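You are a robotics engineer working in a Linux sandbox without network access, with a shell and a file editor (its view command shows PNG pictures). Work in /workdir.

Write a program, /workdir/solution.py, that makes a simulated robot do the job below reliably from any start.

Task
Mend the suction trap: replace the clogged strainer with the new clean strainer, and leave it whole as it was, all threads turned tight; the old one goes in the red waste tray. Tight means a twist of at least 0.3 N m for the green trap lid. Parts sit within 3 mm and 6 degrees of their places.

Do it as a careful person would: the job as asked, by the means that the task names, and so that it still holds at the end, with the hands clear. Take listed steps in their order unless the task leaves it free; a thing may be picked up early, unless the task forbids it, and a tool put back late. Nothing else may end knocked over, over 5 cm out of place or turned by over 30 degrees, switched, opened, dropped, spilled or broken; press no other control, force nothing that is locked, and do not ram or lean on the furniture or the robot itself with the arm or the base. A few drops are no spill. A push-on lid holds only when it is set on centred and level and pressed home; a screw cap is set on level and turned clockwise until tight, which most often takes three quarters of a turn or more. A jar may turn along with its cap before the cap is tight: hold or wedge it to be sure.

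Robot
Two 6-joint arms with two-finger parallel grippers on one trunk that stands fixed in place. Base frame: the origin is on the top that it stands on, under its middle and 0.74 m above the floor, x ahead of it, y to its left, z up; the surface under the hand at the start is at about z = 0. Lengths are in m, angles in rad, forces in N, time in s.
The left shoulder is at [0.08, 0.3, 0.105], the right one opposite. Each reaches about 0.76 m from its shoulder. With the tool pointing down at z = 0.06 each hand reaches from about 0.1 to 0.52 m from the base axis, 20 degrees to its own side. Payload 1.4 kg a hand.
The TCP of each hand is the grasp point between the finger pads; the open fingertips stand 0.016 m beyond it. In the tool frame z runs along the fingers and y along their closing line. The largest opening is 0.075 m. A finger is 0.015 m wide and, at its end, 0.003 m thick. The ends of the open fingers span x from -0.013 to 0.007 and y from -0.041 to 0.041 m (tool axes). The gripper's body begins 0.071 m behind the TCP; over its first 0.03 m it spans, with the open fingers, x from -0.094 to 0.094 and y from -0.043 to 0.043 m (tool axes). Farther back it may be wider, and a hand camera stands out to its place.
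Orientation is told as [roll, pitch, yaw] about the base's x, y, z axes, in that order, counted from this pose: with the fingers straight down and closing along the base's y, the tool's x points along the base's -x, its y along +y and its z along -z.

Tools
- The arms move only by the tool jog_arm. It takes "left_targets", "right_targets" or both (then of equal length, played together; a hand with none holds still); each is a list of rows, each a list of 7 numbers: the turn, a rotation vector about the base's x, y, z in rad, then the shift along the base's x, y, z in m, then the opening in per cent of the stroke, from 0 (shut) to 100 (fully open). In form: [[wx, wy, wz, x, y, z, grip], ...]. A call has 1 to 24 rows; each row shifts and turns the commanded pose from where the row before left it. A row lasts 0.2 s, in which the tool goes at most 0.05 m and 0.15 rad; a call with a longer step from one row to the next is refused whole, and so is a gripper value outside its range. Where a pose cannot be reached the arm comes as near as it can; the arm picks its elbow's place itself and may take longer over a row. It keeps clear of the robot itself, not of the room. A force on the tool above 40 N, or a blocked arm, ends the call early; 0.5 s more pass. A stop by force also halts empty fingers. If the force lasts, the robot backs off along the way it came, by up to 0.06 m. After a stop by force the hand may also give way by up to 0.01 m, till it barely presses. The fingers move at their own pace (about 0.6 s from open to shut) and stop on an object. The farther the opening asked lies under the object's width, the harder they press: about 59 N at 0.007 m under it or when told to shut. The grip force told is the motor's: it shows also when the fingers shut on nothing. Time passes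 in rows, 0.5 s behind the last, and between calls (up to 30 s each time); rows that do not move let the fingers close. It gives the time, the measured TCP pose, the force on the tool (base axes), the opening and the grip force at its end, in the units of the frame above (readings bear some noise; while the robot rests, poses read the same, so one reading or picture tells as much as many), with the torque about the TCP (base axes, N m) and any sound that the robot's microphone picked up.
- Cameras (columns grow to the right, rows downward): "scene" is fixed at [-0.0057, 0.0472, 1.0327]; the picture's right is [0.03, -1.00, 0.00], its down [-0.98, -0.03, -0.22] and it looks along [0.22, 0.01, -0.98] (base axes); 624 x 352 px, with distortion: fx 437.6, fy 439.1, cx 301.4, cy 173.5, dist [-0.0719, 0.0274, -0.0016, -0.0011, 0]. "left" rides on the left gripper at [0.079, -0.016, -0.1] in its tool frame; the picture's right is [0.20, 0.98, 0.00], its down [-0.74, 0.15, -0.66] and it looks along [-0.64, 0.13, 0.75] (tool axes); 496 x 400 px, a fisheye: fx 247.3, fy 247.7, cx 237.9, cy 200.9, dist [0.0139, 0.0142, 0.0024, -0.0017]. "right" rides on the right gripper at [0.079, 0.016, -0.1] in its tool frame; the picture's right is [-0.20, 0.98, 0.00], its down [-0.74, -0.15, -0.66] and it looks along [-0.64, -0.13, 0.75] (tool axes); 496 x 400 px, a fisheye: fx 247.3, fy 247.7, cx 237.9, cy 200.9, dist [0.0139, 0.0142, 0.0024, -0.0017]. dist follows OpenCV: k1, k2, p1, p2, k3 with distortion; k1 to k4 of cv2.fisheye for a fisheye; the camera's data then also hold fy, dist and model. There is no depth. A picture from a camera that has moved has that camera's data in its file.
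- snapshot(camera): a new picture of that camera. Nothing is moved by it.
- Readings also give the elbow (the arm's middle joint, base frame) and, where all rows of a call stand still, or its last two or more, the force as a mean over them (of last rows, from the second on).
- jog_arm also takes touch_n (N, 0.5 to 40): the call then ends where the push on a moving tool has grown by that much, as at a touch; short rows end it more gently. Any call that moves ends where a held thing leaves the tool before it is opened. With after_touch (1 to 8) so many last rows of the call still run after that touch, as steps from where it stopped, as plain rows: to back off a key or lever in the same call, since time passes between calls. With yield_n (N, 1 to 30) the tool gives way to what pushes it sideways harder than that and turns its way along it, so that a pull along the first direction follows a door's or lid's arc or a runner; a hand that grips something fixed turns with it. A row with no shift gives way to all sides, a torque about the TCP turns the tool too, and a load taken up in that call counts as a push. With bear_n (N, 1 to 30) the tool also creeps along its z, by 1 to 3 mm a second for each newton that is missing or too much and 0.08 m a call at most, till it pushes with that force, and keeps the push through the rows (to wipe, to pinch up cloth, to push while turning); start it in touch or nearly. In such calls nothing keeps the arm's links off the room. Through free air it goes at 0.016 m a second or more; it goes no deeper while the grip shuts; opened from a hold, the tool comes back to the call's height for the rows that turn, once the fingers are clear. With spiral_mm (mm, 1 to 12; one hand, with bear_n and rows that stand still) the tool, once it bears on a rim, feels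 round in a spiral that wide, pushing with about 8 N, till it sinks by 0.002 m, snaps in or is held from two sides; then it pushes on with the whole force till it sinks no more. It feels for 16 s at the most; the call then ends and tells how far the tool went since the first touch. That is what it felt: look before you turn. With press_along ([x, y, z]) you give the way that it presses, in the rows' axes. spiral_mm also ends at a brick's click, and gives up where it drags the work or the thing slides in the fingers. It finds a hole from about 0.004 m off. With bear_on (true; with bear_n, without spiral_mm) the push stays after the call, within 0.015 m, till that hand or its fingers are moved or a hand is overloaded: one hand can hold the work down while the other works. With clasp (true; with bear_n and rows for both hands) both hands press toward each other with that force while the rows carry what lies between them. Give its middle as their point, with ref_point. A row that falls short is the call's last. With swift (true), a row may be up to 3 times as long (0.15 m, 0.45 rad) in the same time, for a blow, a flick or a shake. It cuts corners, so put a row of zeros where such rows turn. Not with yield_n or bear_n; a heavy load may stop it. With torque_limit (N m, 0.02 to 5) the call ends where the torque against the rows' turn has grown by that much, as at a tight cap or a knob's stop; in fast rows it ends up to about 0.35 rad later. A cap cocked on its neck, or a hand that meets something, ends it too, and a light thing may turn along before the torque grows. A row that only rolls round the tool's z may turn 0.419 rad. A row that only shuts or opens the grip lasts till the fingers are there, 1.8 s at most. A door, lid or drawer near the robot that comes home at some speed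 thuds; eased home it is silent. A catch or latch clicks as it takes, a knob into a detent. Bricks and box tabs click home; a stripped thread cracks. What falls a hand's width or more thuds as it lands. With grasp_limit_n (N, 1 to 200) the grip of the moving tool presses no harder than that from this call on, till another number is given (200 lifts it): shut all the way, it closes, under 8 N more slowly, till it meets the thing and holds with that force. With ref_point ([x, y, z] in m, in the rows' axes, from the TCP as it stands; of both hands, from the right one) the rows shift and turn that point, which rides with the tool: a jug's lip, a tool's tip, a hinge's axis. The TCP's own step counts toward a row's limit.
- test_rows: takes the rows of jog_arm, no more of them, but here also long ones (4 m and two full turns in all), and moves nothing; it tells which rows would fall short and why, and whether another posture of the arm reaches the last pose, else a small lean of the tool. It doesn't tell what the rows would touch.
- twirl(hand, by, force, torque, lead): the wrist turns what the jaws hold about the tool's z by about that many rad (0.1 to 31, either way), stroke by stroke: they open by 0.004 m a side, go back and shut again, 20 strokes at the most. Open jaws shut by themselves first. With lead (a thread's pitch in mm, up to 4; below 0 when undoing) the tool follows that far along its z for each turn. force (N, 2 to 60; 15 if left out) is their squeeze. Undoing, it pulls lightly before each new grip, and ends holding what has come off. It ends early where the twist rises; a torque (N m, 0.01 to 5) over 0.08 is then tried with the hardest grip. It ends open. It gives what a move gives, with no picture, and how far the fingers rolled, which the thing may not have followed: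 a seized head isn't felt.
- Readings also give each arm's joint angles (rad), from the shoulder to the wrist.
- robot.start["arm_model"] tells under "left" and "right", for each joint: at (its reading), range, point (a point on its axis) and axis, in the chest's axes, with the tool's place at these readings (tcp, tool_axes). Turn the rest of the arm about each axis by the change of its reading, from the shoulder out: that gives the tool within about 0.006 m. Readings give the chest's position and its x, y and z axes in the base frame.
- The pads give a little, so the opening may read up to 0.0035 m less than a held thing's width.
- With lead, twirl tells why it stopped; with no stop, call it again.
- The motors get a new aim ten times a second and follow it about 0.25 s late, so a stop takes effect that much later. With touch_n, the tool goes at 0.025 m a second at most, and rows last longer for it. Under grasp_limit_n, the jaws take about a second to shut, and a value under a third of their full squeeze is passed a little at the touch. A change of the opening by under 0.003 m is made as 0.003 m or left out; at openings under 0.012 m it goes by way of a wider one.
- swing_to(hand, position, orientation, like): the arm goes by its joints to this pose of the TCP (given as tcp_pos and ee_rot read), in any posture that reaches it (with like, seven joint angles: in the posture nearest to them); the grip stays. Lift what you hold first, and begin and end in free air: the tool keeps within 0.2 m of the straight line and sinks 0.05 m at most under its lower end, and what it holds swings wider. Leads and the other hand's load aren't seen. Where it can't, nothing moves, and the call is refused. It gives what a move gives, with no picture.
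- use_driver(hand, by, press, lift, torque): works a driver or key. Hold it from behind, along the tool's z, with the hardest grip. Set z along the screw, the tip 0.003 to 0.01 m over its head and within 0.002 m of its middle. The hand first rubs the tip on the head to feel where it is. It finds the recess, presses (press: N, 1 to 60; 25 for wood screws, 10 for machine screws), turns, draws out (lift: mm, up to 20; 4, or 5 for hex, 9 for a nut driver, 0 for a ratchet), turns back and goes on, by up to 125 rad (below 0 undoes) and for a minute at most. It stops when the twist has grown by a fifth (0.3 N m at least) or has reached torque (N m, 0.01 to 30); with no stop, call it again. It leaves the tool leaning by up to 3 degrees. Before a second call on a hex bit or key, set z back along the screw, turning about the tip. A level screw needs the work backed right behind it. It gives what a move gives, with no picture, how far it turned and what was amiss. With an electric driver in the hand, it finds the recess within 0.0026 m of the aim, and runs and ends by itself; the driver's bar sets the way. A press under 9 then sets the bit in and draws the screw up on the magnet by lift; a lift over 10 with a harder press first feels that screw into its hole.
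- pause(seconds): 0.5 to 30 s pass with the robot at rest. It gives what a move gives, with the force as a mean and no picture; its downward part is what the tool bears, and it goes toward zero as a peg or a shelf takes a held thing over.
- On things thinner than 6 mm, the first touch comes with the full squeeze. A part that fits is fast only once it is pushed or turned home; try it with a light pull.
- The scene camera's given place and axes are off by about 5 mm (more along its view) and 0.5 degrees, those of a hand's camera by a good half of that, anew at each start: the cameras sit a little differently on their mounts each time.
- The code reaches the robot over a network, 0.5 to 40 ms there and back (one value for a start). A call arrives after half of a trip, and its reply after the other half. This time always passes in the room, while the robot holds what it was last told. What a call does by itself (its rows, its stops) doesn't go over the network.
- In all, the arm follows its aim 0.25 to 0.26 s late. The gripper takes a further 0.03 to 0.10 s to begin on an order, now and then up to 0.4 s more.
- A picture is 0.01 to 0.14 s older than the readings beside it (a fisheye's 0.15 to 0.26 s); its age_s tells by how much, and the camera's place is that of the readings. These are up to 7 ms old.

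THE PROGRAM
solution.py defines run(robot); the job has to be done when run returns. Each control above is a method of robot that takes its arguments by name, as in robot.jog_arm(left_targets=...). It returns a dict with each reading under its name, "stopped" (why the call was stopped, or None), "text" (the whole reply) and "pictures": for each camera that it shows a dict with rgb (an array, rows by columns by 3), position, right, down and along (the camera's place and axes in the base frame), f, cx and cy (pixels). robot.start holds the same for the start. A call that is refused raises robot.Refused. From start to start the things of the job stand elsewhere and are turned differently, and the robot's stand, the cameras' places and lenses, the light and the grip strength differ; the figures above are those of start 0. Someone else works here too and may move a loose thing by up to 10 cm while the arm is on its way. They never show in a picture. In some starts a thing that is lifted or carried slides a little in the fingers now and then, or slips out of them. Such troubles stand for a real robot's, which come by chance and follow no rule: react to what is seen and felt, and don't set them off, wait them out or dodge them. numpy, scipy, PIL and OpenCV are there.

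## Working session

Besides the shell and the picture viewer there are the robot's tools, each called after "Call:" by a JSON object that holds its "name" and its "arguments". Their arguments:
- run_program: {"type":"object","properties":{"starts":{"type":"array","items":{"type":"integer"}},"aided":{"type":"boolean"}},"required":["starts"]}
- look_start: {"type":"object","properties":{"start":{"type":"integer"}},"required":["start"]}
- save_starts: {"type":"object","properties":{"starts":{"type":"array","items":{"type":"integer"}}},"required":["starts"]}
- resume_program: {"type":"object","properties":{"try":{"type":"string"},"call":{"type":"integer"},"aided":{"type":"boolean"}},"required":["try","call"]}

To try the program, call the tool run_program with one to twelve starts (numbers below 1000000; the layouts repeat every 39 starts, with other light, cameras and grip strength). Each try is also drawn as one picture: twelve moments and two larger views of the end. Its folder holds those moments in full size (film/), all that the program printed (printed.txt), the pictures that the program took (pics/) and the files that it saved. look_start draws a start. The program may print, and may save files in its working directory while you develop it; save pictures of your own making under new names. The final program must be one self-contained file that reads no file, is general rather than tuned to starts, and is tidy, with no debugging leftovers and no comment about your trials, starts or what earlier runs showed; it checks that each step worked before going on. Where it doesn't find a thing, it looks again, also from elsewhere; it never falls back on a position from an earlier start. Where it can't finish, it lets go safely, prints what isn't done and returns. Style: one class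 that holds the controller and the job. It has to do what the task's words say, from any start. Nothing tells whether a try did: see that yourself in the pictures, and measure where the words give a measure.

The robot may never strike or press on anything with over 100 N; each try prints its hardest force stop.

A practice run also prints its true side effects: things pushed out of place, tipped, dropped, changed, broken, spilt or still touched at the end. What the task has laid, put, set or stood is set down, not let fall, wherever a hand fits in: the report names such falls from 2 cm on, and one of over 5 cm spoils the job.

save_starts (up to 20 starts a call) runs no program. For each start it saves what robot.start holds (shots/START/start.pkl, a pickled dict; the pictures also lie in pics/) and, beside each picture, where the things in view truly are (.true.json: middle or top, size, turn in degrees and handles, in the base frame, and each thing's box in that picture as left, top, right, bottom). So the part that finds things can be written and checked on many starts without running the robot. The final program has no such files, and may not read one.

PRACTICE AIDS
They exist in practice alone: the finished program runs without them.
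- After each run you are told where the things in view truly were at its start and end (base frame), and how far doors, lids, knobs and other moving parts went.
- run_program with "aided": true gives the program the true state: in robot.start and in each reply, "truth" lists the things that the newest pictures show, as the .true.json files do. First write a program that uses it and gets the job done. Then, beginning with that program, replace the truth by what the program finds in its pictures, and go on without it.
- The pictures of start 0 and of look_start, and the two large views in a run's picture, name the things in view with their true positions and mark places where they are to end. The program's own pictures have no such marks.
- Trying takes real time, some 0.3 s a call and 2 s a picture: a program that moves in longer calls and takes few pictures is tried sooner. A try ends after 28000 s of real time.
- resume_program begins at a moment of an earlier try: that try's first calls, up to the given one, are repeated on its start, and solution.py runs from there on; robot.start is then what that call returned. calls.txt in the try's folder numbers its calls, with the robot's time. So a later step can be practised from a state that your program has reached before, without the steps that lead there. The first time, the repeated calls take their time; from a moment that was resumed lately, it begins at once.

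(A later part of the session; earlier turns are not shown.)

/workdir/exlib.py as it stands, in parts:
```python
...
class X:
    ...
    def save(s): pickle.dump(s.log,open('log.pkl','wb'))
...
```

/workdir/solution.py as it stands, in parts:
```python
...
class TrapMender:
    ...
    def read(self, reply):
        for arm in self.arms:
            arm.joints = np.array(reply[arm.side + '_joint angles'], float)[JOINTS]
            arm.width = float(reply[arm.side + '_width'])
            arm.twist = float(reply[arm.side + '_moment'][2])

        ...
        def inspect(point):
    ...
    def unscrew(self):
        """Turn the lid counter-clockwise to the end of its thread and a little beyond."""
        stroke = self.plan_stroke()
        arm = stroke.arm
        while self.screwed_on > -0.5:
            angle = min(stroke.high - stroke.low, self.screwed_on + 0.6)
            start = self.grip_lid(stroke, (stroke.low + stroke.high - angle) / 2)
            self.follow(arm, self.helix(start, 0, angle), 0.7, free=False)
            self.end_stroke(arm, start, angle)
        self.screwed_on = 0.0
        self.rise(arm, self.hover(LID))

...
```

View /workdir/chk3900.png

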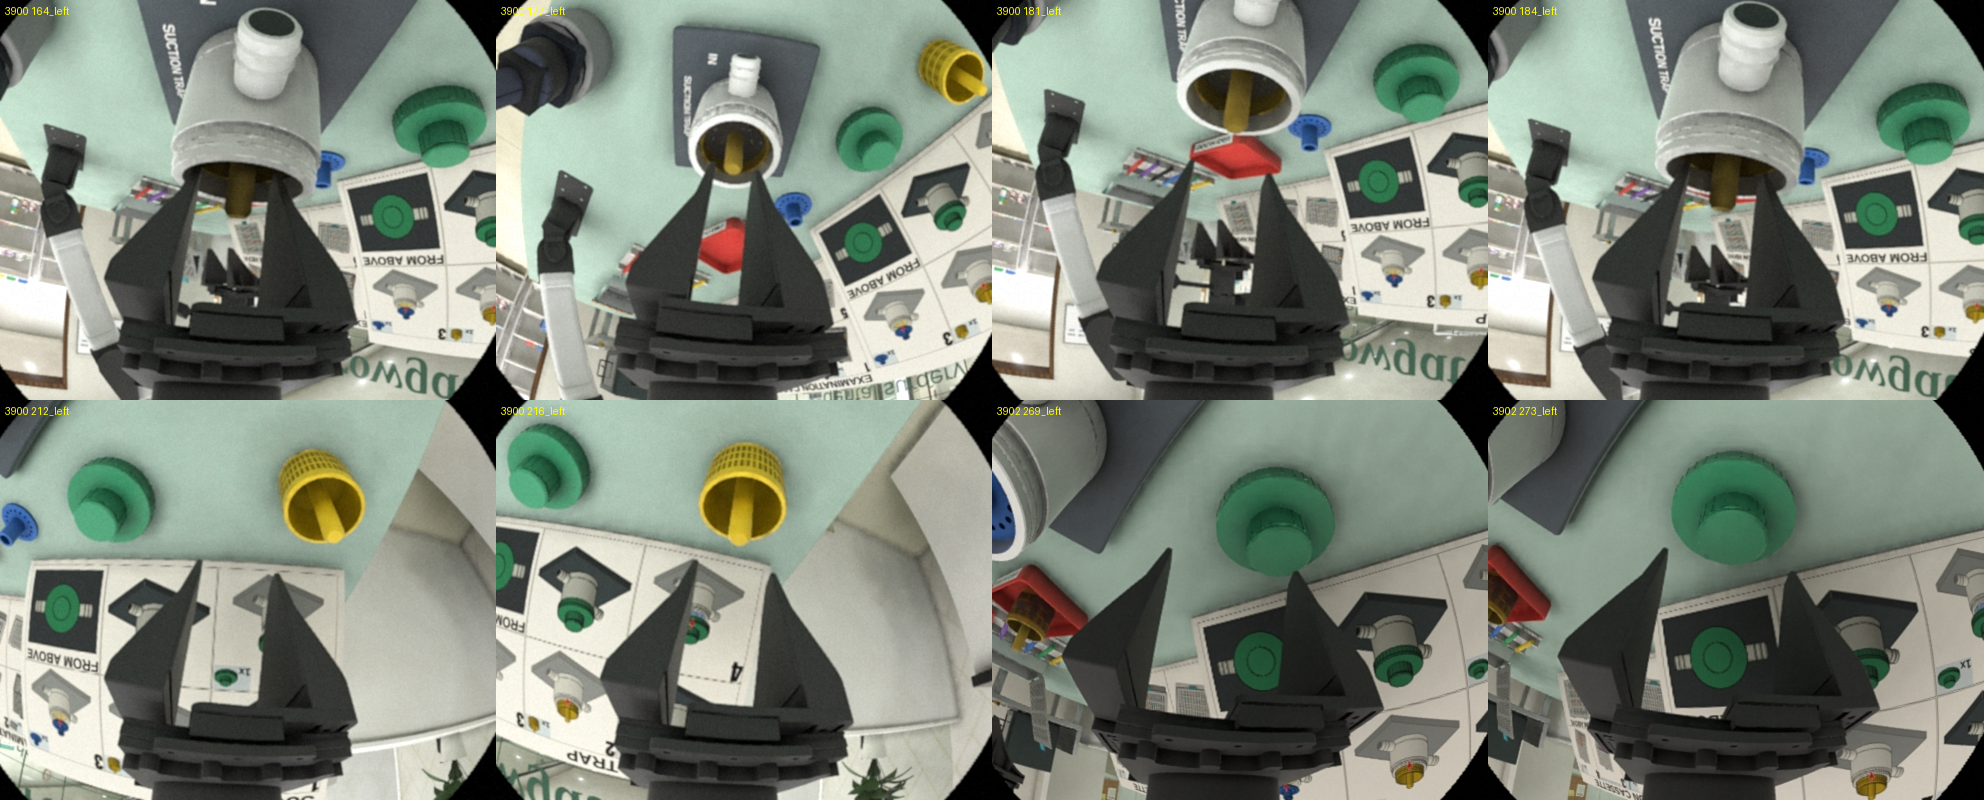

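```bash
cd /workdir && sed -e 's/while self.screwed_on > -0.5:/while self.screwed_on > -1.3:/' -e 's/self.screwed_on + 0.6)/self.screwed_on + 1.4)/' -e 's/^\(                \)twists = twists + \[arm.twist\] if arm.twist > 0.27 else \[\]/&\n\1print(f"{self.screwed_on + angle:.2f}:{arm.twist:.2f}", end=" ")/' solution_v5.py > solution.py && diff solution.py solution_v5.py; python3 -c "import solution"; grep -n "^TIGHT\|^THREAD" solution.py
```

```text
1680,1681c1680,1681
<         while self.screwed_on > -1.3:
<             angle = min(stroke.high - stroke.low, self.screwed_on + 1.4)
---
>         while self.screwed_on > -0.5:
>             angle = min(stroke.high - stroke.low, self.screwed_on + 0.6)
1705d1704
<                 print(f"{self.screwed_on + angle:.2f}:{arm.twist:.2f}", end=" ")
330:THREAD_LEAD = 0.004 / (2 * np.pi)
331:THREAD_ANGLE = 3 * np.pi
645:TIGHT = 0.58
```

Call:
{"name": "run_program", "arguments": {"starts": [3905,3914], "aided": true}}

```text
start 3905: the program ran to its end; ended at 624 s after 389 calls; force stops 0; side effects: none; picture: runs/036_start3905/film.png
truly, at the start (base frame, m): suction trap middle [0.185, 0.076, 0.049], turned -89.0 degrees; clean strainer middle [0.287, 0.261, 0.04], turned -112.0 degrees; green trap lid middle [0.185, 0.076, 0.107], turned -89.0 degrees; red waste tray top [0.212, -0.154, 0.004], turned -85.0 degrees; yellow probe middle [0.391, -0.382, 0.019], turned -90.0 degrees; green plugger middle [0.359, -0.382, 0.019], turned -90.0 degrees; blue mirror middle [0.327, -0.387, 0.019], turned -90.0 degrees; instrument rest middle [0.31, -0.368, 0.01], turned -90.0 degrees; black spatula middle [0.295, -0.386, 0.019], turned -90.0 degrees; purple burnisher middle [0.263, -0.382,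 0.019], turned -90.0 degrees; red scaler middle [0.231, -0.382, 0.019], turned -90.0 degrees; leaflet middle [0.624, -0.28, 0.133], turned -90.0 degrees; leaflet middle [0.609, 0.177, 0.133], turned -92.0 degrees; red waste tray middle [0.212, -0.154, 0.014], turned -85.0 degrees; large cassette lid middle [0.437, -0.61, 0.125], turned to 112.0 degrees (shut 0.0, open 112.0); large steel cassette middle [0.31, -0.61, 0.018], turned -90.0 degrees
truly, at the end (base frame, m): suction trap middle [0.185, 0.076, 0.049], turned -89.0 degrees; green trap lid middle [0.185, 0.076, 0.107], turned -3.0 degrees; clogged strainer middle [0.213, -0.156, 0.044], turned -99.0 degrees; red waste tray top [0.212, -0.154, 0.004], turned -85.0 degrees; purple burnisher middle [0.263, -0.382, 0.019], turned -90.0 degrees; red scaler middle [0.231, -0.382, 0.019], turned -90.0 degrees; black spatula middle [0.295, -0.386, 0.019], turned -90.0 degrees; blue mirror middle [0.327, -0.387, 0.019], turned -90.0 degrees; instrument rest middle [0.31, -0.368, 0.01], turned -90.0 degrees; green plugger middle [0.359, -0.382, 0.019], turned -90.0 degrees; yellow probe middle [0.391, -0.382, 0.019], turned -90.0 degrees; large steel cassette middle [0.31, -0.61, 0.018], turned -90.0 degrees; large cassette lid middle [0.437, -0.61, 0.125], turned to 112.0 degrees (shut 0.0, open 112.0); red waste tray middle [0.212, -0.154, 0.014], turned -85.0 degrees; leaflet middle [0.624, -0.28, 0.133], turned -90.0 degrees; leaflet middle [0.609, 0.177, 0.133], turned -92.0 degrees
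truly, parts that move: large cassette lid turns from 0 (shut) to 112 (open) degrees: 112 at the start, 112 to 112 on the way, 112 at the end
0.15:0.11 0.30:0.12 0.45:0.11 0.60:0.10 0.75:0.11 0.90:0.12 1.05:0.11 1.20:0.10 1.35:0.09 1.50:0.12 1.65:0.09 1.80:0.10 1.95:0.12 2.10:0.12 2.25:0.14 2.40:0.10 2.55:0.13 2.70:0.08 2.85:0.10 3.00:0.11 3.15:0.11 3.31:0.10 3.46:0.10 3.61:0.12 3.76:0.11 3.91:0.11 4.06:0.14 4.21:0.10 4.36:0.13 4.51:0.08 4.66:0.15 4.81:0.05 4.96:0.10 5.11:0.08 5.26:0.14 5.41:0.09 5.56:0.10 5.71:0.11 5.86:0.11 6.01:0.10 6.16:0.10 6.31:0.11 6.46:0.12 6.61:0.09 6.76:0.10 6.91:0.10 7.06:0.12 7.21:0.09 7.36:0.11 7.51:0.11 7.66:0.11 7.81:0.10 7.96:0.10 8.11:0.10 8.26:0.09 8.41:0.13 8.56:0.12 8.71:0.10 8.86:0.05 9.01:0.10 9.16:0.25 9.31:0.46 9.35:0.50 9.39:0.51 9.36:0.33 9.40:0.55 9.44:0.59 9.48:0.58 The trap is closed and its lid is tight.

start 3914: the program crashed; ended at 368 s after 228 calls; force stops 0; side effects: none; picture: runs/036_start3914/film.png
truly, at the start (base frame, m): suction trap middle [0.404, 0.321, 0.049], turned -70.0 degrees; clean strainer middle [0.366, 0.512, 0.04], turned 120.0 degrees; green trap lid middle [0.404, 0.321, 0.107], turned -70.0 degrees; red waste tray top [0.22, 0.09, 0.004], turned -95.0 degrees; large steel cassette middle [0.31, -0.36, 0.018], turned -90.0 degrees; large cassette lid middle [0.437, -0.36, 0.125], turned to 112.0 degrees (shut 0.0, open 112.0); blue mirror middle [0.327, -0.137, 0.019], turned -90.0 degrees; black spatula middle [0.295, -0.136, 0.019], turned -90.0 degrees; purple burnisher middle [0.263, -0.132, 0.019], turned -90.0 degrees; green plugger middle [0.359, -0.132, 0.019], turned -90.0 degrees; instrument rest middle [0.31, -0.118, 0.01], turned -90.0 degrees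; red scaler middle [0.231, -0.132, 0.019], turned -90.0 degrees; yellow probe middle [0.391, -0.132, 0.019], turned -90.0 degrees; red waste tray middle [0.22, 0.09, 0.014], turned -95.0 degrees; leaflet middle [0.63, 0.428, 0.133], turned -94.0 degrees; leaflet middle [0.624, -0.03, 0.133], turned -90.0 degrees
truly, at the end (base frame, m): suction trap middle [0.404, 0.321, 0.049], turned -70.0 degrees; clean strainer middle [0.405, 0.32, 0.075], turned 87.0 degrees; blue baffle middle [0.406, 0.32, 0.102], turned -32.0 degrees; green trap lid middle [0.497, 0.345, 0.022], turned 0.0 degrees; clogged strainer middle [0.22, 0.092, 0.044], turned -124.0 degrees; red waste tray top [0.22, 0.09, 0.004], turned -95.0 degrees; large steel cassette middle [0.31, -0.36, 0.018], turned -90.0 degrees; large cassette lid middle [0.437, -0.36, 0.125], turned to 112.0 degrees (shut 0.0, open 112.0); leaflet middle [0.633, 0.428, 0.133], turned -93.0 degrees; blue mirror middle [0.327, -0.137, 0.019], turned -90.0 degrees; black spatula middle [0.295, -0.136, 0.019], turned -90.0 degrees; purple burnisher middle [0.263, -0.132, 0.019], turned -90.0 degrees; green plugger middle [0.359, -0.132, 0.019], turned -90.0 degrees; instrument rest middle [0.31, -0.118, 0.01], turned -90.0 degrees; red scaler middle [0.231, -0.132, 0.019], turned -90.0 degrees; yellow probe middle [0.391, -0.132, 0.019], turned -90.0 degrees
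truly, parts that move: large cassette lid turns from 0 (shut) to 112 (open) degrees: 112 at the start, 112 to 112 on the way, 112 at the end
Setback: the left arm was stopped.
Setback: the green lid is elsewhere than planned.
Traceback (most recent call last):
  File "solution.py", line 1836, in run
    TrapMender(robot).mend()
    ~~~~~~~~~~~~~~~~~~~~~~^^
  File "solution.py", line 1825, in mend
    if self.attempt(self.advance):
       ~~~~~~~~~~~~^^^^^^^^^^^^^^
  File "solution.py", line 1795, in attempt
    step(*arguments)
    ~~~~^^^^^^^^^^^^
  File "solution.py", line 1779, in advance
    self.move(name, kind)
    ~~~~~~~~~^^^^^^^^^^^^
  File "solution.py", line 1618, in move
    self.take(name, self.plan_move(name, kind))
                    ~~~~~~~~~~~~~~^^^^^^^^^^^^
  File "solution.py", line 1403, in plan_move
    plans += self.laying_plans(name, grips, starts)
             ~~~~~~~~~~~~~~~~~^^^^^^^^^^^^^^^^^^^^^
TypeError: TrapMender.laying_plans() missing 1 required positional argument: 'starts'
```

```bash
cd /workdir && cp solution_v5.py solution.py && sed -n 76,240p src/g_job.py; for m in pylint pyflakes mypy pyright flake8 ruff coverage; do python3 -c "import $m" 2>/dev/null && echo have $m; done
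```

```text
        return best

    def upright_plans(self, name, kind, grips, starts):
        """Plans that set a part down upright: at its place, or on a spot from which a new grip gets it there."""
        plans, near, fresh = [], self.pose_of(name)[:3, 3], self.fresh_grips(name)
        if kind != TABLE:
            goal = self.target(name, kind)
            plans.append(self.cheapest(grips, starts, self.stances(name, kind, goal, grips)))
            if plans[0].cost < 2:
                return plans
            near, ends = (near + goal[:3, 3]) / 2, self.stances(name, kind, goal, fresh)
        for spot, cost in self.parking_spots(name, near):
            if kind != TABLE:
                cost += self.cheapest(fresh, self.stances(name, TABLE, spot, fresh), ends).cost
            plans.append(self.cheapest(grips, starts, self.stances(name, TABLE, spot, grips, trouble=cost)))
        return plans

    def settling_stances(self, name, grips):
        """For each grip, the best stance that leaves a part on a spot so near to upright that it settles."""
        choices = [self.stances(name, TABLE, spot, grips, resting(name, tilt), trouble=0.5 * cost + 2 * abs(tilt))
                   for spot, cost in self.parking_spots(name, self.pose_of(name)[:3, 3], 0.03)[:5]
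                   for tilt in np.linspace(-1, 1, 7) * THINGS[name].rights_itself]
        return [min(ends, key=lambda end: end.cost + end.trouble) for ends in zip(*choices)]

    def laying_plans(self, name, kind, grips, starts):
        """Plans that lay a toppled part down again, so that a new grip can set it upright."""
        fresh, tilt, plans = self.fresh_grips(name, True), THINGS[name].rests[0], []
        fresh, ends = affordable(fresh, self.settling_stances(name, fresh))
        for spot, cost in self.parking_spots(name, self.pose_of(name)[:3, 3], 0.03):
            for rest, turn in product((resting(name, tilt), resting(name, -tilt)), TURNS):
                plan = self.cheapest(grips, starts, self.stances(name, TABLE, spot, grips, rest, [turn], 0.5 * cost))
                if plan.cost < 10:
                    laid = [axial(spot, plan.end.yaw + error) @ rest for error in (-0.15, 0.15)]
                    plan.cost += 2 + max(self.cheapest(fresh, self.stances(name, TABLE, pose, fresh), ends).cost
                                         for pose in laid)
                    plans.append(plan)
            if any(plan.cost < 10 for plan in plans):
                break
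        return plans

    # ------------------------------------------------------------ taking and leaving parts

    def grip_pose(self, name, yaw, hold):
        """The tool's pose for a grip with a yaw about the part's axis. A slight tilt is only a blur."""
        pose, handle = self.pose_of(name), THINGS[name].grip * UP
        if tilt_of(pose) < 0.12:
            pose = frame(carry(pose, handle) - handle)
        return axial(pose, yaw) @ inverse(hold)

    @staticmethod
    def hover(name):
        """How far over its grip the tool has to be for the fingertips to clear a part."""
        return THINGS[name].height - THINGS[name].grip + 0.038

    def close_in(self, name, grip, yaw):
        """Bring the open fingers to a grip, looking at the part from some way off and again from there."""
        arm, toppled = grip.arm, tilt_of(self.pose_of(name)) > TOPPLED
        hover = 0.1 if toppled else self.hover(name)
        self.make_way(arm, self.pose_of(name)[:3, 3])
        self.set_opening(arm, grip.width + SPARE)
        planned = self.grip_pose(name, yaw, grip.hold)
        self.travel(arm, backed(planned, hover, toppled))
        self.check(self.look(arm), name)
        pose = self.grip_pose(name, yaw, grip.hold)
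        if self.differs(planned, pose, 0.025, 0.2):
            raise RuntimeError(f'the {name} is elsewhere than planned')
        self.settle(arm, backed(pose, 0.05 if toppled else hover - 0.012, toppled), 0.002)
        if toppled:
            self.check(self.look(arm), name)
            pose = self.grip_pose(name, yaw, grip.hold)
            self.settle(arm, backed(pose, 0.04, toppled), 0.002)
        self.straight(arm, backed(pose, 0.002, toppled))
        self.centre_on(name, grip, yaw)

    def centre_on(self, name, grip, yaw):
        planned = self.grip_pose(name, yaw, grip.hold)
        self.check(self.look(grip.arm), name)
        if self.differs(planned, self.grip_pose(name, yaw, grip.hold), 0.01, 0.25):
            raise RuntimeError(f'the {name} is not between the fingers')
        self.settle(grip.arm, self.grip_pose(name, yaw, grip.hold))

    def squeeze(self, name, grip):
        grip.arm.grasp = grip.width
        self.set_opening(grip.arm, 0, grasp_limit_n=THINGS[name].squeeze)
        if not self.grips(grip.arm):
            raise RuntimeError(f'the fingers have missed the {name}')

    @staticmethod
    def grips(arm):
        return abs(arm.width - arm.grasp + 0.001) < min(0.005, 0.6 * arm.grasp)

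    def let_go(self, arm):
        self.relax(arm)
        self.set_opening(arm, arm.grasp + 0.022)

    def take(self, name, plan):
        """Grip a part, lift it clear, and see how it sits in the fingers."""
        grip, arm, in_trap = plan.grip, plan.grip.arm, name in self.fitted
        self.close_in(name, grip, plan.start.yaw)
        self.squeeze(name, grip)
        start, pose = self.tool(arm), self.pose_of(name)
        miss = inverse(start) @ self.grip_pose(name, plan.start.yaw, grip.hold)
        miss[1, 3] = 0
        if in_trap and name == LID:
            self.straight(arm, raised(start, 0.011), free=False)
            if self.tool(arm)[2, 3] < start[2, 3] + 0.005:
                self.straight(arm, start, free=False)
                self.screwed_on = 2.0
                raise RuntimeError('the lid is still on its thread')
        self.forget(name)
        self.astray.pop(name, None)
        self.seen_bare |= np.linalg.norm(CELLS - middle_of(name, pose)[:2], axis=2) < THINGS[name].radius + 0.02
        arm.load, arm.hold = name, miss @ grip.hold
        lift = max(THINGS[name].entry - lowest(name, pose), 0) + 0.012 if in_trap else 0.03
        self.straight(arm, raised(start, lift), free=False)
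        self.check_load(self.look(arm))

    def check_load(self, view, exactly=False):
        """Make sure that the load is still held and, if it has to be known exactly, that it is seen there."""
        if not self.grips(view.arm):
            raise RuntimeError(f'the {view.arm.load} has slipped from the fingers')
        if not self.see_load(view) and exactly:
            raise RuntimeError(f'the {view.arm.load} is not seen in the fingers')

    def sink(self, arm, low, height):
        """Lower the load to a height over its place, and tell how far above that it has stayed."""
        self.straight(arm, raised(low, height), free=False)
        return carry(self.tool(arm), arm.hold[:3, 3])[2] - carry(low, arm.hold[:3, 3])[2] - height

    def insert(self, arm, yaw):
        """Lower the load into the trap through its close fits; where one catches it, look again and try beside."""
        name = arm.load
        mouths = np.array(THINGS[name].mouths)
        stage, misses = 0, np.zeros(len(mouths), int)
        while stage < len(mouths):
            if self.enter(arm, yaw, mouths[stage], misses[stage]):
                stage += 1
                continue
            stage = np.sum(mouths[:-1] > self.pose_of(name)[2, 3] + 0.004)
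            misses[stage] += 1
            self.straight(arm, raised(self.over_mouth(arm, yaw, mouths[stage]), 0.006), free=False)
            view = self.look(arm)
            self.check_load(view, True)
            self.check(view, TRAP)
            if misses.sum() > 8:
                raise RuntimeError(f'the {name} does not go in')
        self.sink(arm, axial(self.target(name, TRAP), yaw) @ inverse(arm.hold), -0.002)

    def enter(self, arm, yaw, height, misses):
        """Sink step by step into the close fit at a height, and tell whether the load has gone in."""
        name = arm.load
        depth = height - loose_seat(name) if height == THINGS[name].mouths[-1] else 0.008
        centred = self.over_mouth(arm, yaw, height)
        aside = frame(upright((0, 0, 0), 2.4 * misses)[:3, 0] * 0.0008 * np.sqrt(misses)) @ centred
        if self.pose_of(name)[2, 3] > height + 0.002:
            self.settle(arm, raised(aside, 0.0045), 0.0006)
        return all(self.sink(arm, aside if deep < 0.02 else centred, -deep) < 0.0045
                   for deep in np.linspace(min(0.008, depth), depth, int(depth / 0.013) + 1))

    def set_down(self, arm, low):
        """Lower the load until the table or the tray bears it."""
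        if self.sink(arm, low, 0.006) > 0.012:
            self.seen_bare[np.linalg.norm(CELLS - self.pose_of(arm.load)[:2, 3], axis=2) < 0.02] = False
            raise RuntimeError(f'the {arm.load} does not come down to its spot')
        for depth in np.arange(0.004, 0.025, 0.004):
```

View /workdir/runs/036_start3914/film.png

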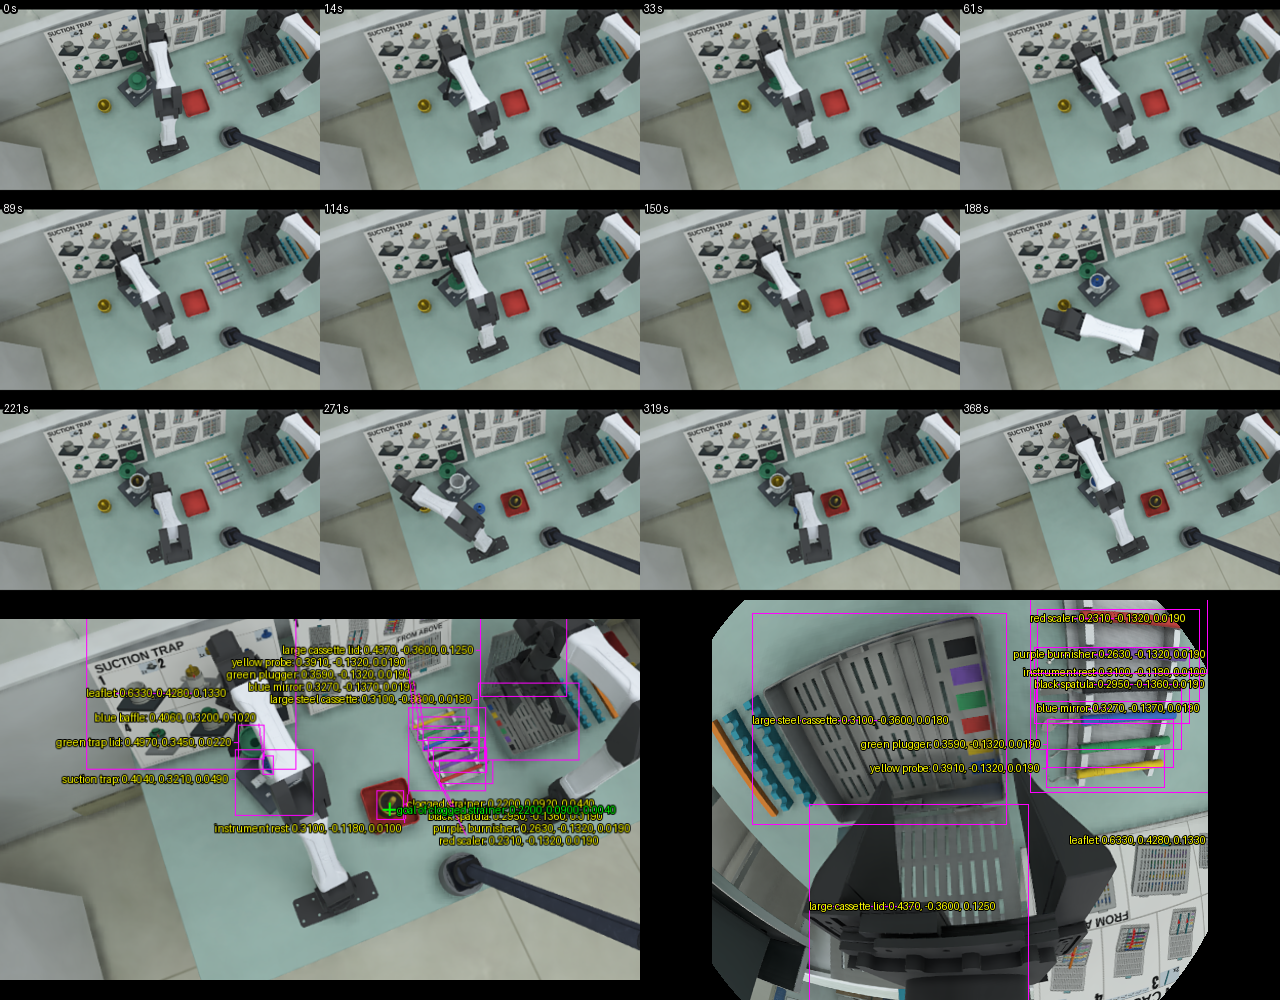

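```bash
cd /workdir && tail -40 runs/036_start3914/calls.txt | tr '\n' ';'; ls runs/036_start3914/pics | grep png | tr '\n' ' '; cat devwrap.py dropper.py; cat brief.sh story.sh lg.sh
```

```text
189 315.9 s jog_arm;190 317.1 s jog_arm;191 318.2 s jog_arm;192 319.3 s jog_arm;193 321.3 s jog_arm;194 322.2 s jog_arm;195 324.1 s jog_arm;196 324.2 s snapshot;197 328.7 s jog_arm;198 328.7 s snapshot;199 330.6 s jog_arm;200 331.7 s jog_arm;201 332.8 s jog_arm;202 334.0 s jog_arm;203 335.1 s jog_arm;204 336.4 s jog_arm;205 337.6 s jog_arm;206 338.7 s jog_arm;207 339.8 s jog_arm;208 341.0 s jog_arm;209 342.1 s jog_arm;210 343.4 s jog_arm;211 344.6 s jog_arm;212 344.6 s snapshot;213 346.1 s jog_arm;214 347.2 s jog_arm;215 348.3 s jog_arm;216 349.5 s jog_arm;217 350.6 s jog_arm;218 351.9 s jog_arm;219 353.3 s jog_arm;220 354.4 s jog_arm;221 355.6 s jog_arm;222 357.7 s jog_arm;223 357.7 s snapshot;224 358.0 s snapshot;225 359.6 s jog_arm;226 363.5 s jog_arm;227 363.5 s snapshot;228 367.9 s jog_arm;000_left.png 000_right.png 000_scene.png 001_scene.png 002_left.png 003_right.png 008_scene.png 010_left.png 013_left.png 017_left.png 018_scene.png 021_left.png 025_left.png 031_left.png 050_left.png 068_left.png 088_left.png 099_scene.png 102_left.png 106_left.png 116_left.png 121_left.png 124_scene.png 126_left.png 130_left.png 133_left.png 142_left.png 144_left.png 151_left.png 152_scene.png 155_left.png 158_left.png 166_left.png 168_left.png 175_left.png 176_scene.png 180_left.png 183_left.png 193_left.png 195_left.png 212_left.png 213_scene.png 216_left.png 220_left.png 230_left.png 232_left.png 247_left.png 259_left.png 260_scene.png 263_left.png 

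# ---- practice-only instrumentation
import pickle as _pk, time as _tm, traceback as _tb, copy as _cp
_LOG=[]; _ST=Record(truth={},clock=0,calls=0,depth=0,m=None,pics=0,reply=None)
_TN={TRAP:'suction trap',TRAY:'red waste tray',LID:'green trap lid',BAFFLE:'blue baffle',OLD:'clogged strainer',CLEAN:'clean strainer'}
def _v(x,k=1000,n=1): return '['+' '.join(f'{k*a:.{n}f}' for a in np.ravel(x))+']'
def _log(*a): _LOG.append(f'{_ST.calls:4d} {_ST.clock:6.1f} '+' '*_ST.depth+' '.join(str(x) for x in a))
class _Spy:
    def __init__(s,r): s._r=r; s.start=r.start; s.Refused=r.Refused
    def __getattr__(s,n):
        def f(**k):
            _ST.calls+=1
            try: o=getattr(s._r,n)(**k)
            except s.Refused as e: _log('REFUSED',n,str(e)[:200]); raise
            if n=='snapshot':
                _ST.truth={t['name']:t for t in o.get('truth',[]) if 'centre' in t}; _ST.pics+=1; _log('PIC',k['camera'])
            else:
                _ST.clock=o.get('clock',_ST.clock); _ST.reply=o
                ex=[l for l in o['text'].split('\n') if l and not l.startswith(('left_','right_','chest','clock')) and 'joints allow' not in l and not l.startswith('stop')]
                ex=[e for e in ex if not e.startswith('stops so far')]
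                if ex or o['stopped']: _log('TEXT',o['stopped'],[e[:160] for e in ex if not e.startswith('stopped in')])
            return o
        return f
def _true(name):
    t=_ST.truth.get(_TN[name])
    return None if t is None else np.array(t['centre'])
def _cmp(m,name):
    p=m.pose_of(name); t=_true(name)
    if p is None: return '-'
    c=carry(p,THINGS[name].height/2*UP); out='at '+_v(p[:3,3],1000,0)+f' tilt {np.degrees(tilt_of(p)):.1f}'
    if t is not None:
        out+=' err '+_v(c-t)+f" ttilt {_ST.truth[_TN[name]]['tilt']}"
        if name!=TRAP and _true(TRAP) is not None and TRAP in m.standing: out+=' rel '+_v(c-t-(m.standing[TRAP][:3,3]+.049*UP-_true(TRAP)))
        if name==TRAP: out+=f" yaw {np.degrees(yaw_of(p)):.1f}/{_ST.truth[_TN[name]]['yaw']}"
    return out
def _force(arm):
    o=_ST.reply; return 'F'+_v(o[arm.side+'_wrist_force'],1,0)+' M'+_v(o[arm.side+'_moment'],1,2) if o else ''
def _wrap(name,after=None,before=None):
    if not hasattr(TrapMender,name): return
    f=getattr(TrapMender,name)
    def g(m,*a,**k):
        _ST.m=m
        if before: _log(name,before(m,*a,**k)); _ST.depth+=1
        try: r=f(m,*a,**k)
        except RuntimeError as e:
            if before: _log('!!',name,e)
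            raise
        finally:
            if before: _ST.depth-=1
        t=after(m,r,*a,**k) if after else None
        if t is not None: _log(name,t)
        return r
    setattr(TrapMender,name,g)
_names=lambda m,*a,**k:' '.join(x if isinstance(x,str) else getattr(x,'side','') for x in a if isinstance(x,(str,Record)))
for _n in('survey','unscrew','screw_on','move','take','leave','find','find_astray','insert','enter','unload','recover','withdraw','set_upright'): _wrap(_n,before=_names)
_ex=examine
def examine(*a,**k):
    r=_ex(*a,**k); _ST.fits.append('x' if r is None else f'{r.share:.2f}/{r.region.match:.2f}/{r.region.sight:.2f}'); return r
_ST.fits=[]
def _fits():
    s=sorted(set(_ST.fits),key=lambda x:x.replace('x','0'))[-2:]+([f'({len(_ST.fits)})'] if len(_ST.fits)>1 else []); _ST.fits=[]; return ' '.join(s)
_wrap('see_trap',lambda m,r,v,*a,**k:f'{r} {_fits()} '+_cmp(m,TRAP))
_wrap('see',lambda m,r,v,n:None if n==TRAP else f'{n} {r} {_fits()} '+_cmp(m,n))
_wrap('see_astray',lambda m,r,v,n:f'{n} {r} {_fits()} '+_cmp(m,n))
_wrap('see_load',lambda m,r,v:f'{r} {_fits()} '+_cmp(m,v.arm.load)+' grip '+_v(carry(v.arm.hold,THINGS[v.arm.load].grip*UP))+' axis '+_v(v.arm.hold[:2,2],57.3))
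_wrap('settle',lambda m,r,arm,goal,*a:_v(gap(m.tool(arm),goal)))
_wrap('travel',lambda m,r,arm,goal:arm.side+' to '+_v(goal[:3,3],1000,0)+' miss '+_v(gap(m.tool(arm),goal))+' room '+_v(getattr(_ST,'room',0)))
_wrap('sink',lambda m,r,arm,low,h:f'{1000*h:.0f} above {1000*r:.1f} xy '+_v((carry(m.tool(arm),arm.hold[:3,3])-carry(low,arm.hold[:3,3]))[:2])+' '+_force(arm))
_wrap('squeeze',lambda m,r,n,g:f'{g.arm.width} '+_force(g.arm)+' '+str(_ST.reply[g.arm.side+'_grasp_force']))
_wrap('plan_move',lambda m,r,*a:f'{r.grip.arm.side} w {r.grip.width} lean {np.degrees(np.arctan2(-r.grip.hold[0,2],-r.grip.hold[2,2])):.0f} rest {np.degrees(tilt_of(r.end.rest)):.0f} cost {r.cost:.2f} {r.end.kind} '+_v(r.end.goal[:3,3],1000,0))
_wrap('see_fitted',lambda m,r,v,n:f'{n} {r} {_fits()} '+_cmp(m,n)+' in '+_v(m.fitted.get(n,np.eye(4))[:3,3]))
_wrap('plan_stroke',lambda m,r,*a:f'{r.arm.side} lean {np.degrees(np.arctan2(-r.hold[0,2],-r.hold[2,2])):.0f} {r.low:.2f} {r.high:.2f}')
_fo=TrapMender.follow
def _follow(m,arm,poses,pace=0.5,free=True):
    _fo(m,arm,poses,pace,free)
    import sys
    if sys._getframe(1).f_code.co_name not in('straight','grip_lid'): _log('follow',f'yaw {yaw_of(m.tool(arm)@frame(turn=TOOL_DOWN)):.3f}',_v(gap(m.tool(arm),poses[-1])),_force(arm))
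TrapMender.follow=_follow
_cl=TrapMender.play
def _play(m,arm,path,pace=1.0,free=True):
    import sys
    L=sys._getframe(1).f_locals
    if 'ways' in L: room=[m.clearance(arm,j,L['heights'],L['points']) for j in path]; _ST.room=[room[0],min(room),room[-1]]
    return _cl(m,arm,path,pace,free)
TrapMender.play=_play
_lk=TrapMender.look
def _look(m,arm=None):
    import os; os.makedirs('st',exist_ok=True)
    _pk.dump({k:v for k,v in vars(m).items() if k not in('robot','survey')}|{'seen_bare':np.packbits(m.seen_bare)},open(f'st/{_ST.calls+1}.pkl','wb'))
    return _lk(m,arm)
TrapMender.look=_look
_run=run
def run(robot):
    t=_tm.process_time()
    try: _run(_Spy(robot))
    except BaseException: e=_tb.format_exc(); _log(e); print(e[-300:])
    if _ST.m:
        for a in _ST.m.arms: _log(a.side,'errors',_v(a.errors),'lag',_v(a.lag.T))
    print('calls',_ST.calls,'pics',_ST.pics,'clock',_ST.clock,'cpu %.0f'%(_tm.process_time()-t))
    open('log.txt','w').write('\n'.join(_LOG)+'\n')

_play0=TrapMender.play
_DR=Record(rng=None,n=0)
def _dplay(m,arm,path,pace=1.0,free=True):
    import sys
    if _DR.rng is None: _DR.rng=np.random.default_rng(int(abs(m.arms[0].home.sum())*1e4)+SEED)
    caller=[sys._getframe(k).f_code.co_name for k in (1,2)]
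    if 'travel' in caller and arm.load and _DR.n<2 and _DR.rng.random()<0.4:
        _DR.n+=1; k=int(len(path)*_DR.rng.uniform(.25,.85))+1
        _play0(m,arm,path[:k],pace,free)
        _log('DROP',arm.load,_v(m.pose_of(arm.load)[:3,3],1000,0))
        m.set_opening(arm,arm.grasp+0.012); m.set_opening(arm,0)
        raise RuntimeError('dropped')
    return _play0(m,arm,path,pace,free)
TrapMender.play=_dplay
SEED=2
#!/bin/bash
# brief.sh RUN : per-start digest
for d in /workdir/runs/$1_start*; do echo "== $(basename $d) trap err: $(grep 'see_trap True' $d/log.txt | sed -n '1p;2p;$p' | grep -o 'err \[[^]]*\]' | tr '\n' ' ') arms: $(grep -o 'plan_move [lr]' $d/log.txt | cut -c11 | tr -d '\n')"
grep "room \[[^]]*-[0-9][0-9]" $d/log.txt | sed 's/miss \[[^]]*\]//' | cut -c1-110; grep "!! take\|!! leave\|!! unscrew\|!! screw_on\|!! find\|!! survey\|TEXT\|REFUSED\|Traceback" $d/log.txt | cut -c1-150
grep "insert\|sink\|leave" $d/log.txt | awk '/leave/{on=0} /insert/{printf " | "; on=1} on&&/sink/{printf "%s:%.0f ", $4, $6}'; echo; done
#!/bin/bash
for d in /workdir/runs/$1*; do echo "== $(basename $d)"; grep "DROP\|see_astray\|plan_move\|!! take\|!! leave\|!! unscrew\|!! screw_on\|!! find\|TEXT\|REFUSED\|Error\|room \[[^]]*-[0-9][0-9]" $d/log.txt | sed 's/miss \[[^]]*\]//; s/ rel \[.*//; s/ err \[.*ttilt/ tt/; s/plan_move/P/; s/left //; s/[0-9.]*\/[0-9.]*\/[0-9.]* //g' | awk -v a=${2:-0} -v b=${3:-9999} '$1>=a && $1<=b {$2=""; k=$3 $4 $5 $6 $(NF-3); if($3=="P"&&p=="P"&&last==$(NF-3)){p="";next}; p=$3; last=$(NF-3); print}' | cut -c1-120; done
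#!/bin/bash
# lg.sh run from to [pattern-to-drop]
grep -v "PIC\|^  File\|^    \S\|^     *[~^]${4:+\|$4}" /workdir/runs/$1*/log.txt | awk -v a=${2:-0} -v b=${3:-9999} '$1>=a && $1<=b' | cut -c1-${W:-175}
```

```bash
cd /workdir && cat > arity.py <<'E'
import ast, sys, inspect, builtins, importlib.util, symtable
src=open(sys.argv[1]).read(); tree=ast.parse(src)
spec=importlib.util.spec_from_file_location('s',sys.argv[1]); S=importlib.util.module_from_spec(spec); spec.loader.exec_module(S)
C=S.TrapMender; bad=0; n=0
def chk(f,args,kw,node,name):
    global bad,n
    if any(isinstance(a,ast.Starred) for a in args) or any(k.arg is None for k in kw): print('star',node.lineno,ast.unparse(node)[:130],'|',inspect.signature(f) if len(str(inspect.signature(f)))<90 else ''); return
    n+=1
    try: inspect.signature(f).bind(*[0]*len(args),**{k.arg:0 for k in kw})
    except TypeError as e: bad+=1; print('BAD',node.lineno,name,e)
obj=C.__new__(C)
stored={x.attr for x in ast.walk(tree) if isinstance(x,ast.Attribute) and isinstance(x.ctx,ast.Store)}|{k.arg for x in ast.walk(tree) if isinstance(x,ast.Call) for k in x.keywords}
selfstored={x.attr for x in ast.walk(tree) if isinstance(x,ast.Attribute) and isinstance(x.ctx,ast.Store) and isinstance(x.value,ast.Name) and x.value.id=='self'}
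import numpy as np
odd=set()
for x in ast.walk(tree):
    if isinstance(x,ast.Attribute) and isinstance(x.ctx,ast.Load):
        if isinstance(x.value,ast.Name) and x.value.id=='self':
            if not hasattr(C,x.attr) and x.attr not in selfstored: print('NOATTR',x.lineno,x.attr)
        elif ast.unparse(x).split('.')[0] in('np','cv2') and all(p.isidentifier() for p in ast.unparse(x).split('.')): eval(ast.unparse(x),vars(S))
        elif x.attr not in stored and not any(hasattr(t,x.attr) for t in(np.ndarray,dict,list,str,set)): odd.add(x.attr)
    if isinstance(x,ast.Call):
        f=x.func
        if isinstance(f,ast.Attribute) and isinstance(f.value,ast.Name) and f.value.id=='self' and hasattr(C,f.attr):
            if f.attr=='attempt': chk(getattr(obj,x.args[0].attr),x.args[1:],[],x,'attempt')
            else: chk(getattr(obj,f.attr),x.args,x.keywords,x,f.attr)
        elif isinstance(f,ast.Name) and inspect.isfunction(getattr(S,f.id,None)): chk(getattr(S,f.id),x.args,x.keywords,x,f.id)
def walk(t):
    for s in t.get_symbols():
        if s.is_global() and s.is_referenced() and not hasattr(S,s.get_name()) and not hasattr(builtins,s.get_name()): print('UNDEF',t.get_name(),s.get_name())
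    for c in t.get_children(): walk(c)
walk(symtable.symtable(src,'s','exec'))
for f in ast.walk(tree):
    if isinstance(f,ast.FunctionDef):
        used={x.id for x in ast.walk(f) if isinstance(x,ast.Name) and isinstance(x.ctx,ast.Load)}
        for a in f.args.args:
            if a.arg not in used: print('unused arg',f.name,a.arg)
        if src.count(f.name)<2: print('unused def',f.name)
print('checked',n,'bad',bad,'other attrs',sorted(odd))
E
python3 arity.py solution.py
python3 -c "
from PIL import Image, ImageDraw
n=['116_left','121_left','124_scene','126_left','260_scene','263_left']
W=Image.new('RGB',(3*624,800))
for i,k in enumerate(n):
    im=Image.open(f'runs/036_start3914/pics/{k}.png').convert('RGB')
    ImageDraw.Draw(im).text((5,5),k,fill=(255,255,0))
    W.paste(im,((i%3)*624,(i//3)*400))
W.save('chk3914.png')
"
```

```text
star 831 self.send(arm, [np.zeros(6)] * 2, **options) | (arm, rows, **options)
star 1658 self.cheapest(grips, *[self.stances(LID, TRAP, self.pose_of(LID), grips)] * 2) | (grips, starts, ends)
star 1089 self.measure(view, TRAP, guess, *doubt, (24, 14, 8, 4, 3), shape, without) | (view, name, pose, shift, turn, reaches=(14, 8, 4, 3), shape=None, without=())
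star 1097 self.measure(view, TRAP, guess, *doubt, (20, 12, 6, 4, 3), shape, tuple(self.fitted)) | (view, name, pose, shift, turn, reaches=(14, 8, 4, 3), shape=None, without=())
BAD 1403 laying_plans missing a required argument: 'starts'
star 1592 self.differs(before, low, *((0.0015, 0.02) if kind == TRAP else (0.006, 0.06))) | (pose, other, shift, turn=inf)
star 1193 resting(name, *rest) | (name, tilt, yaw=0.0)
UNDEF top k
unused def run
unused def __init__
unused arg laying_plans kind
checked 689 bad 1 other attrs ['Refused', 'as_euler', 'as_matrix', 'as_rotvec', 'from_euler', 'from_matrix', 'jog_arm', 'mend', 'snapshot', 'swing_to', 'uniform']
```

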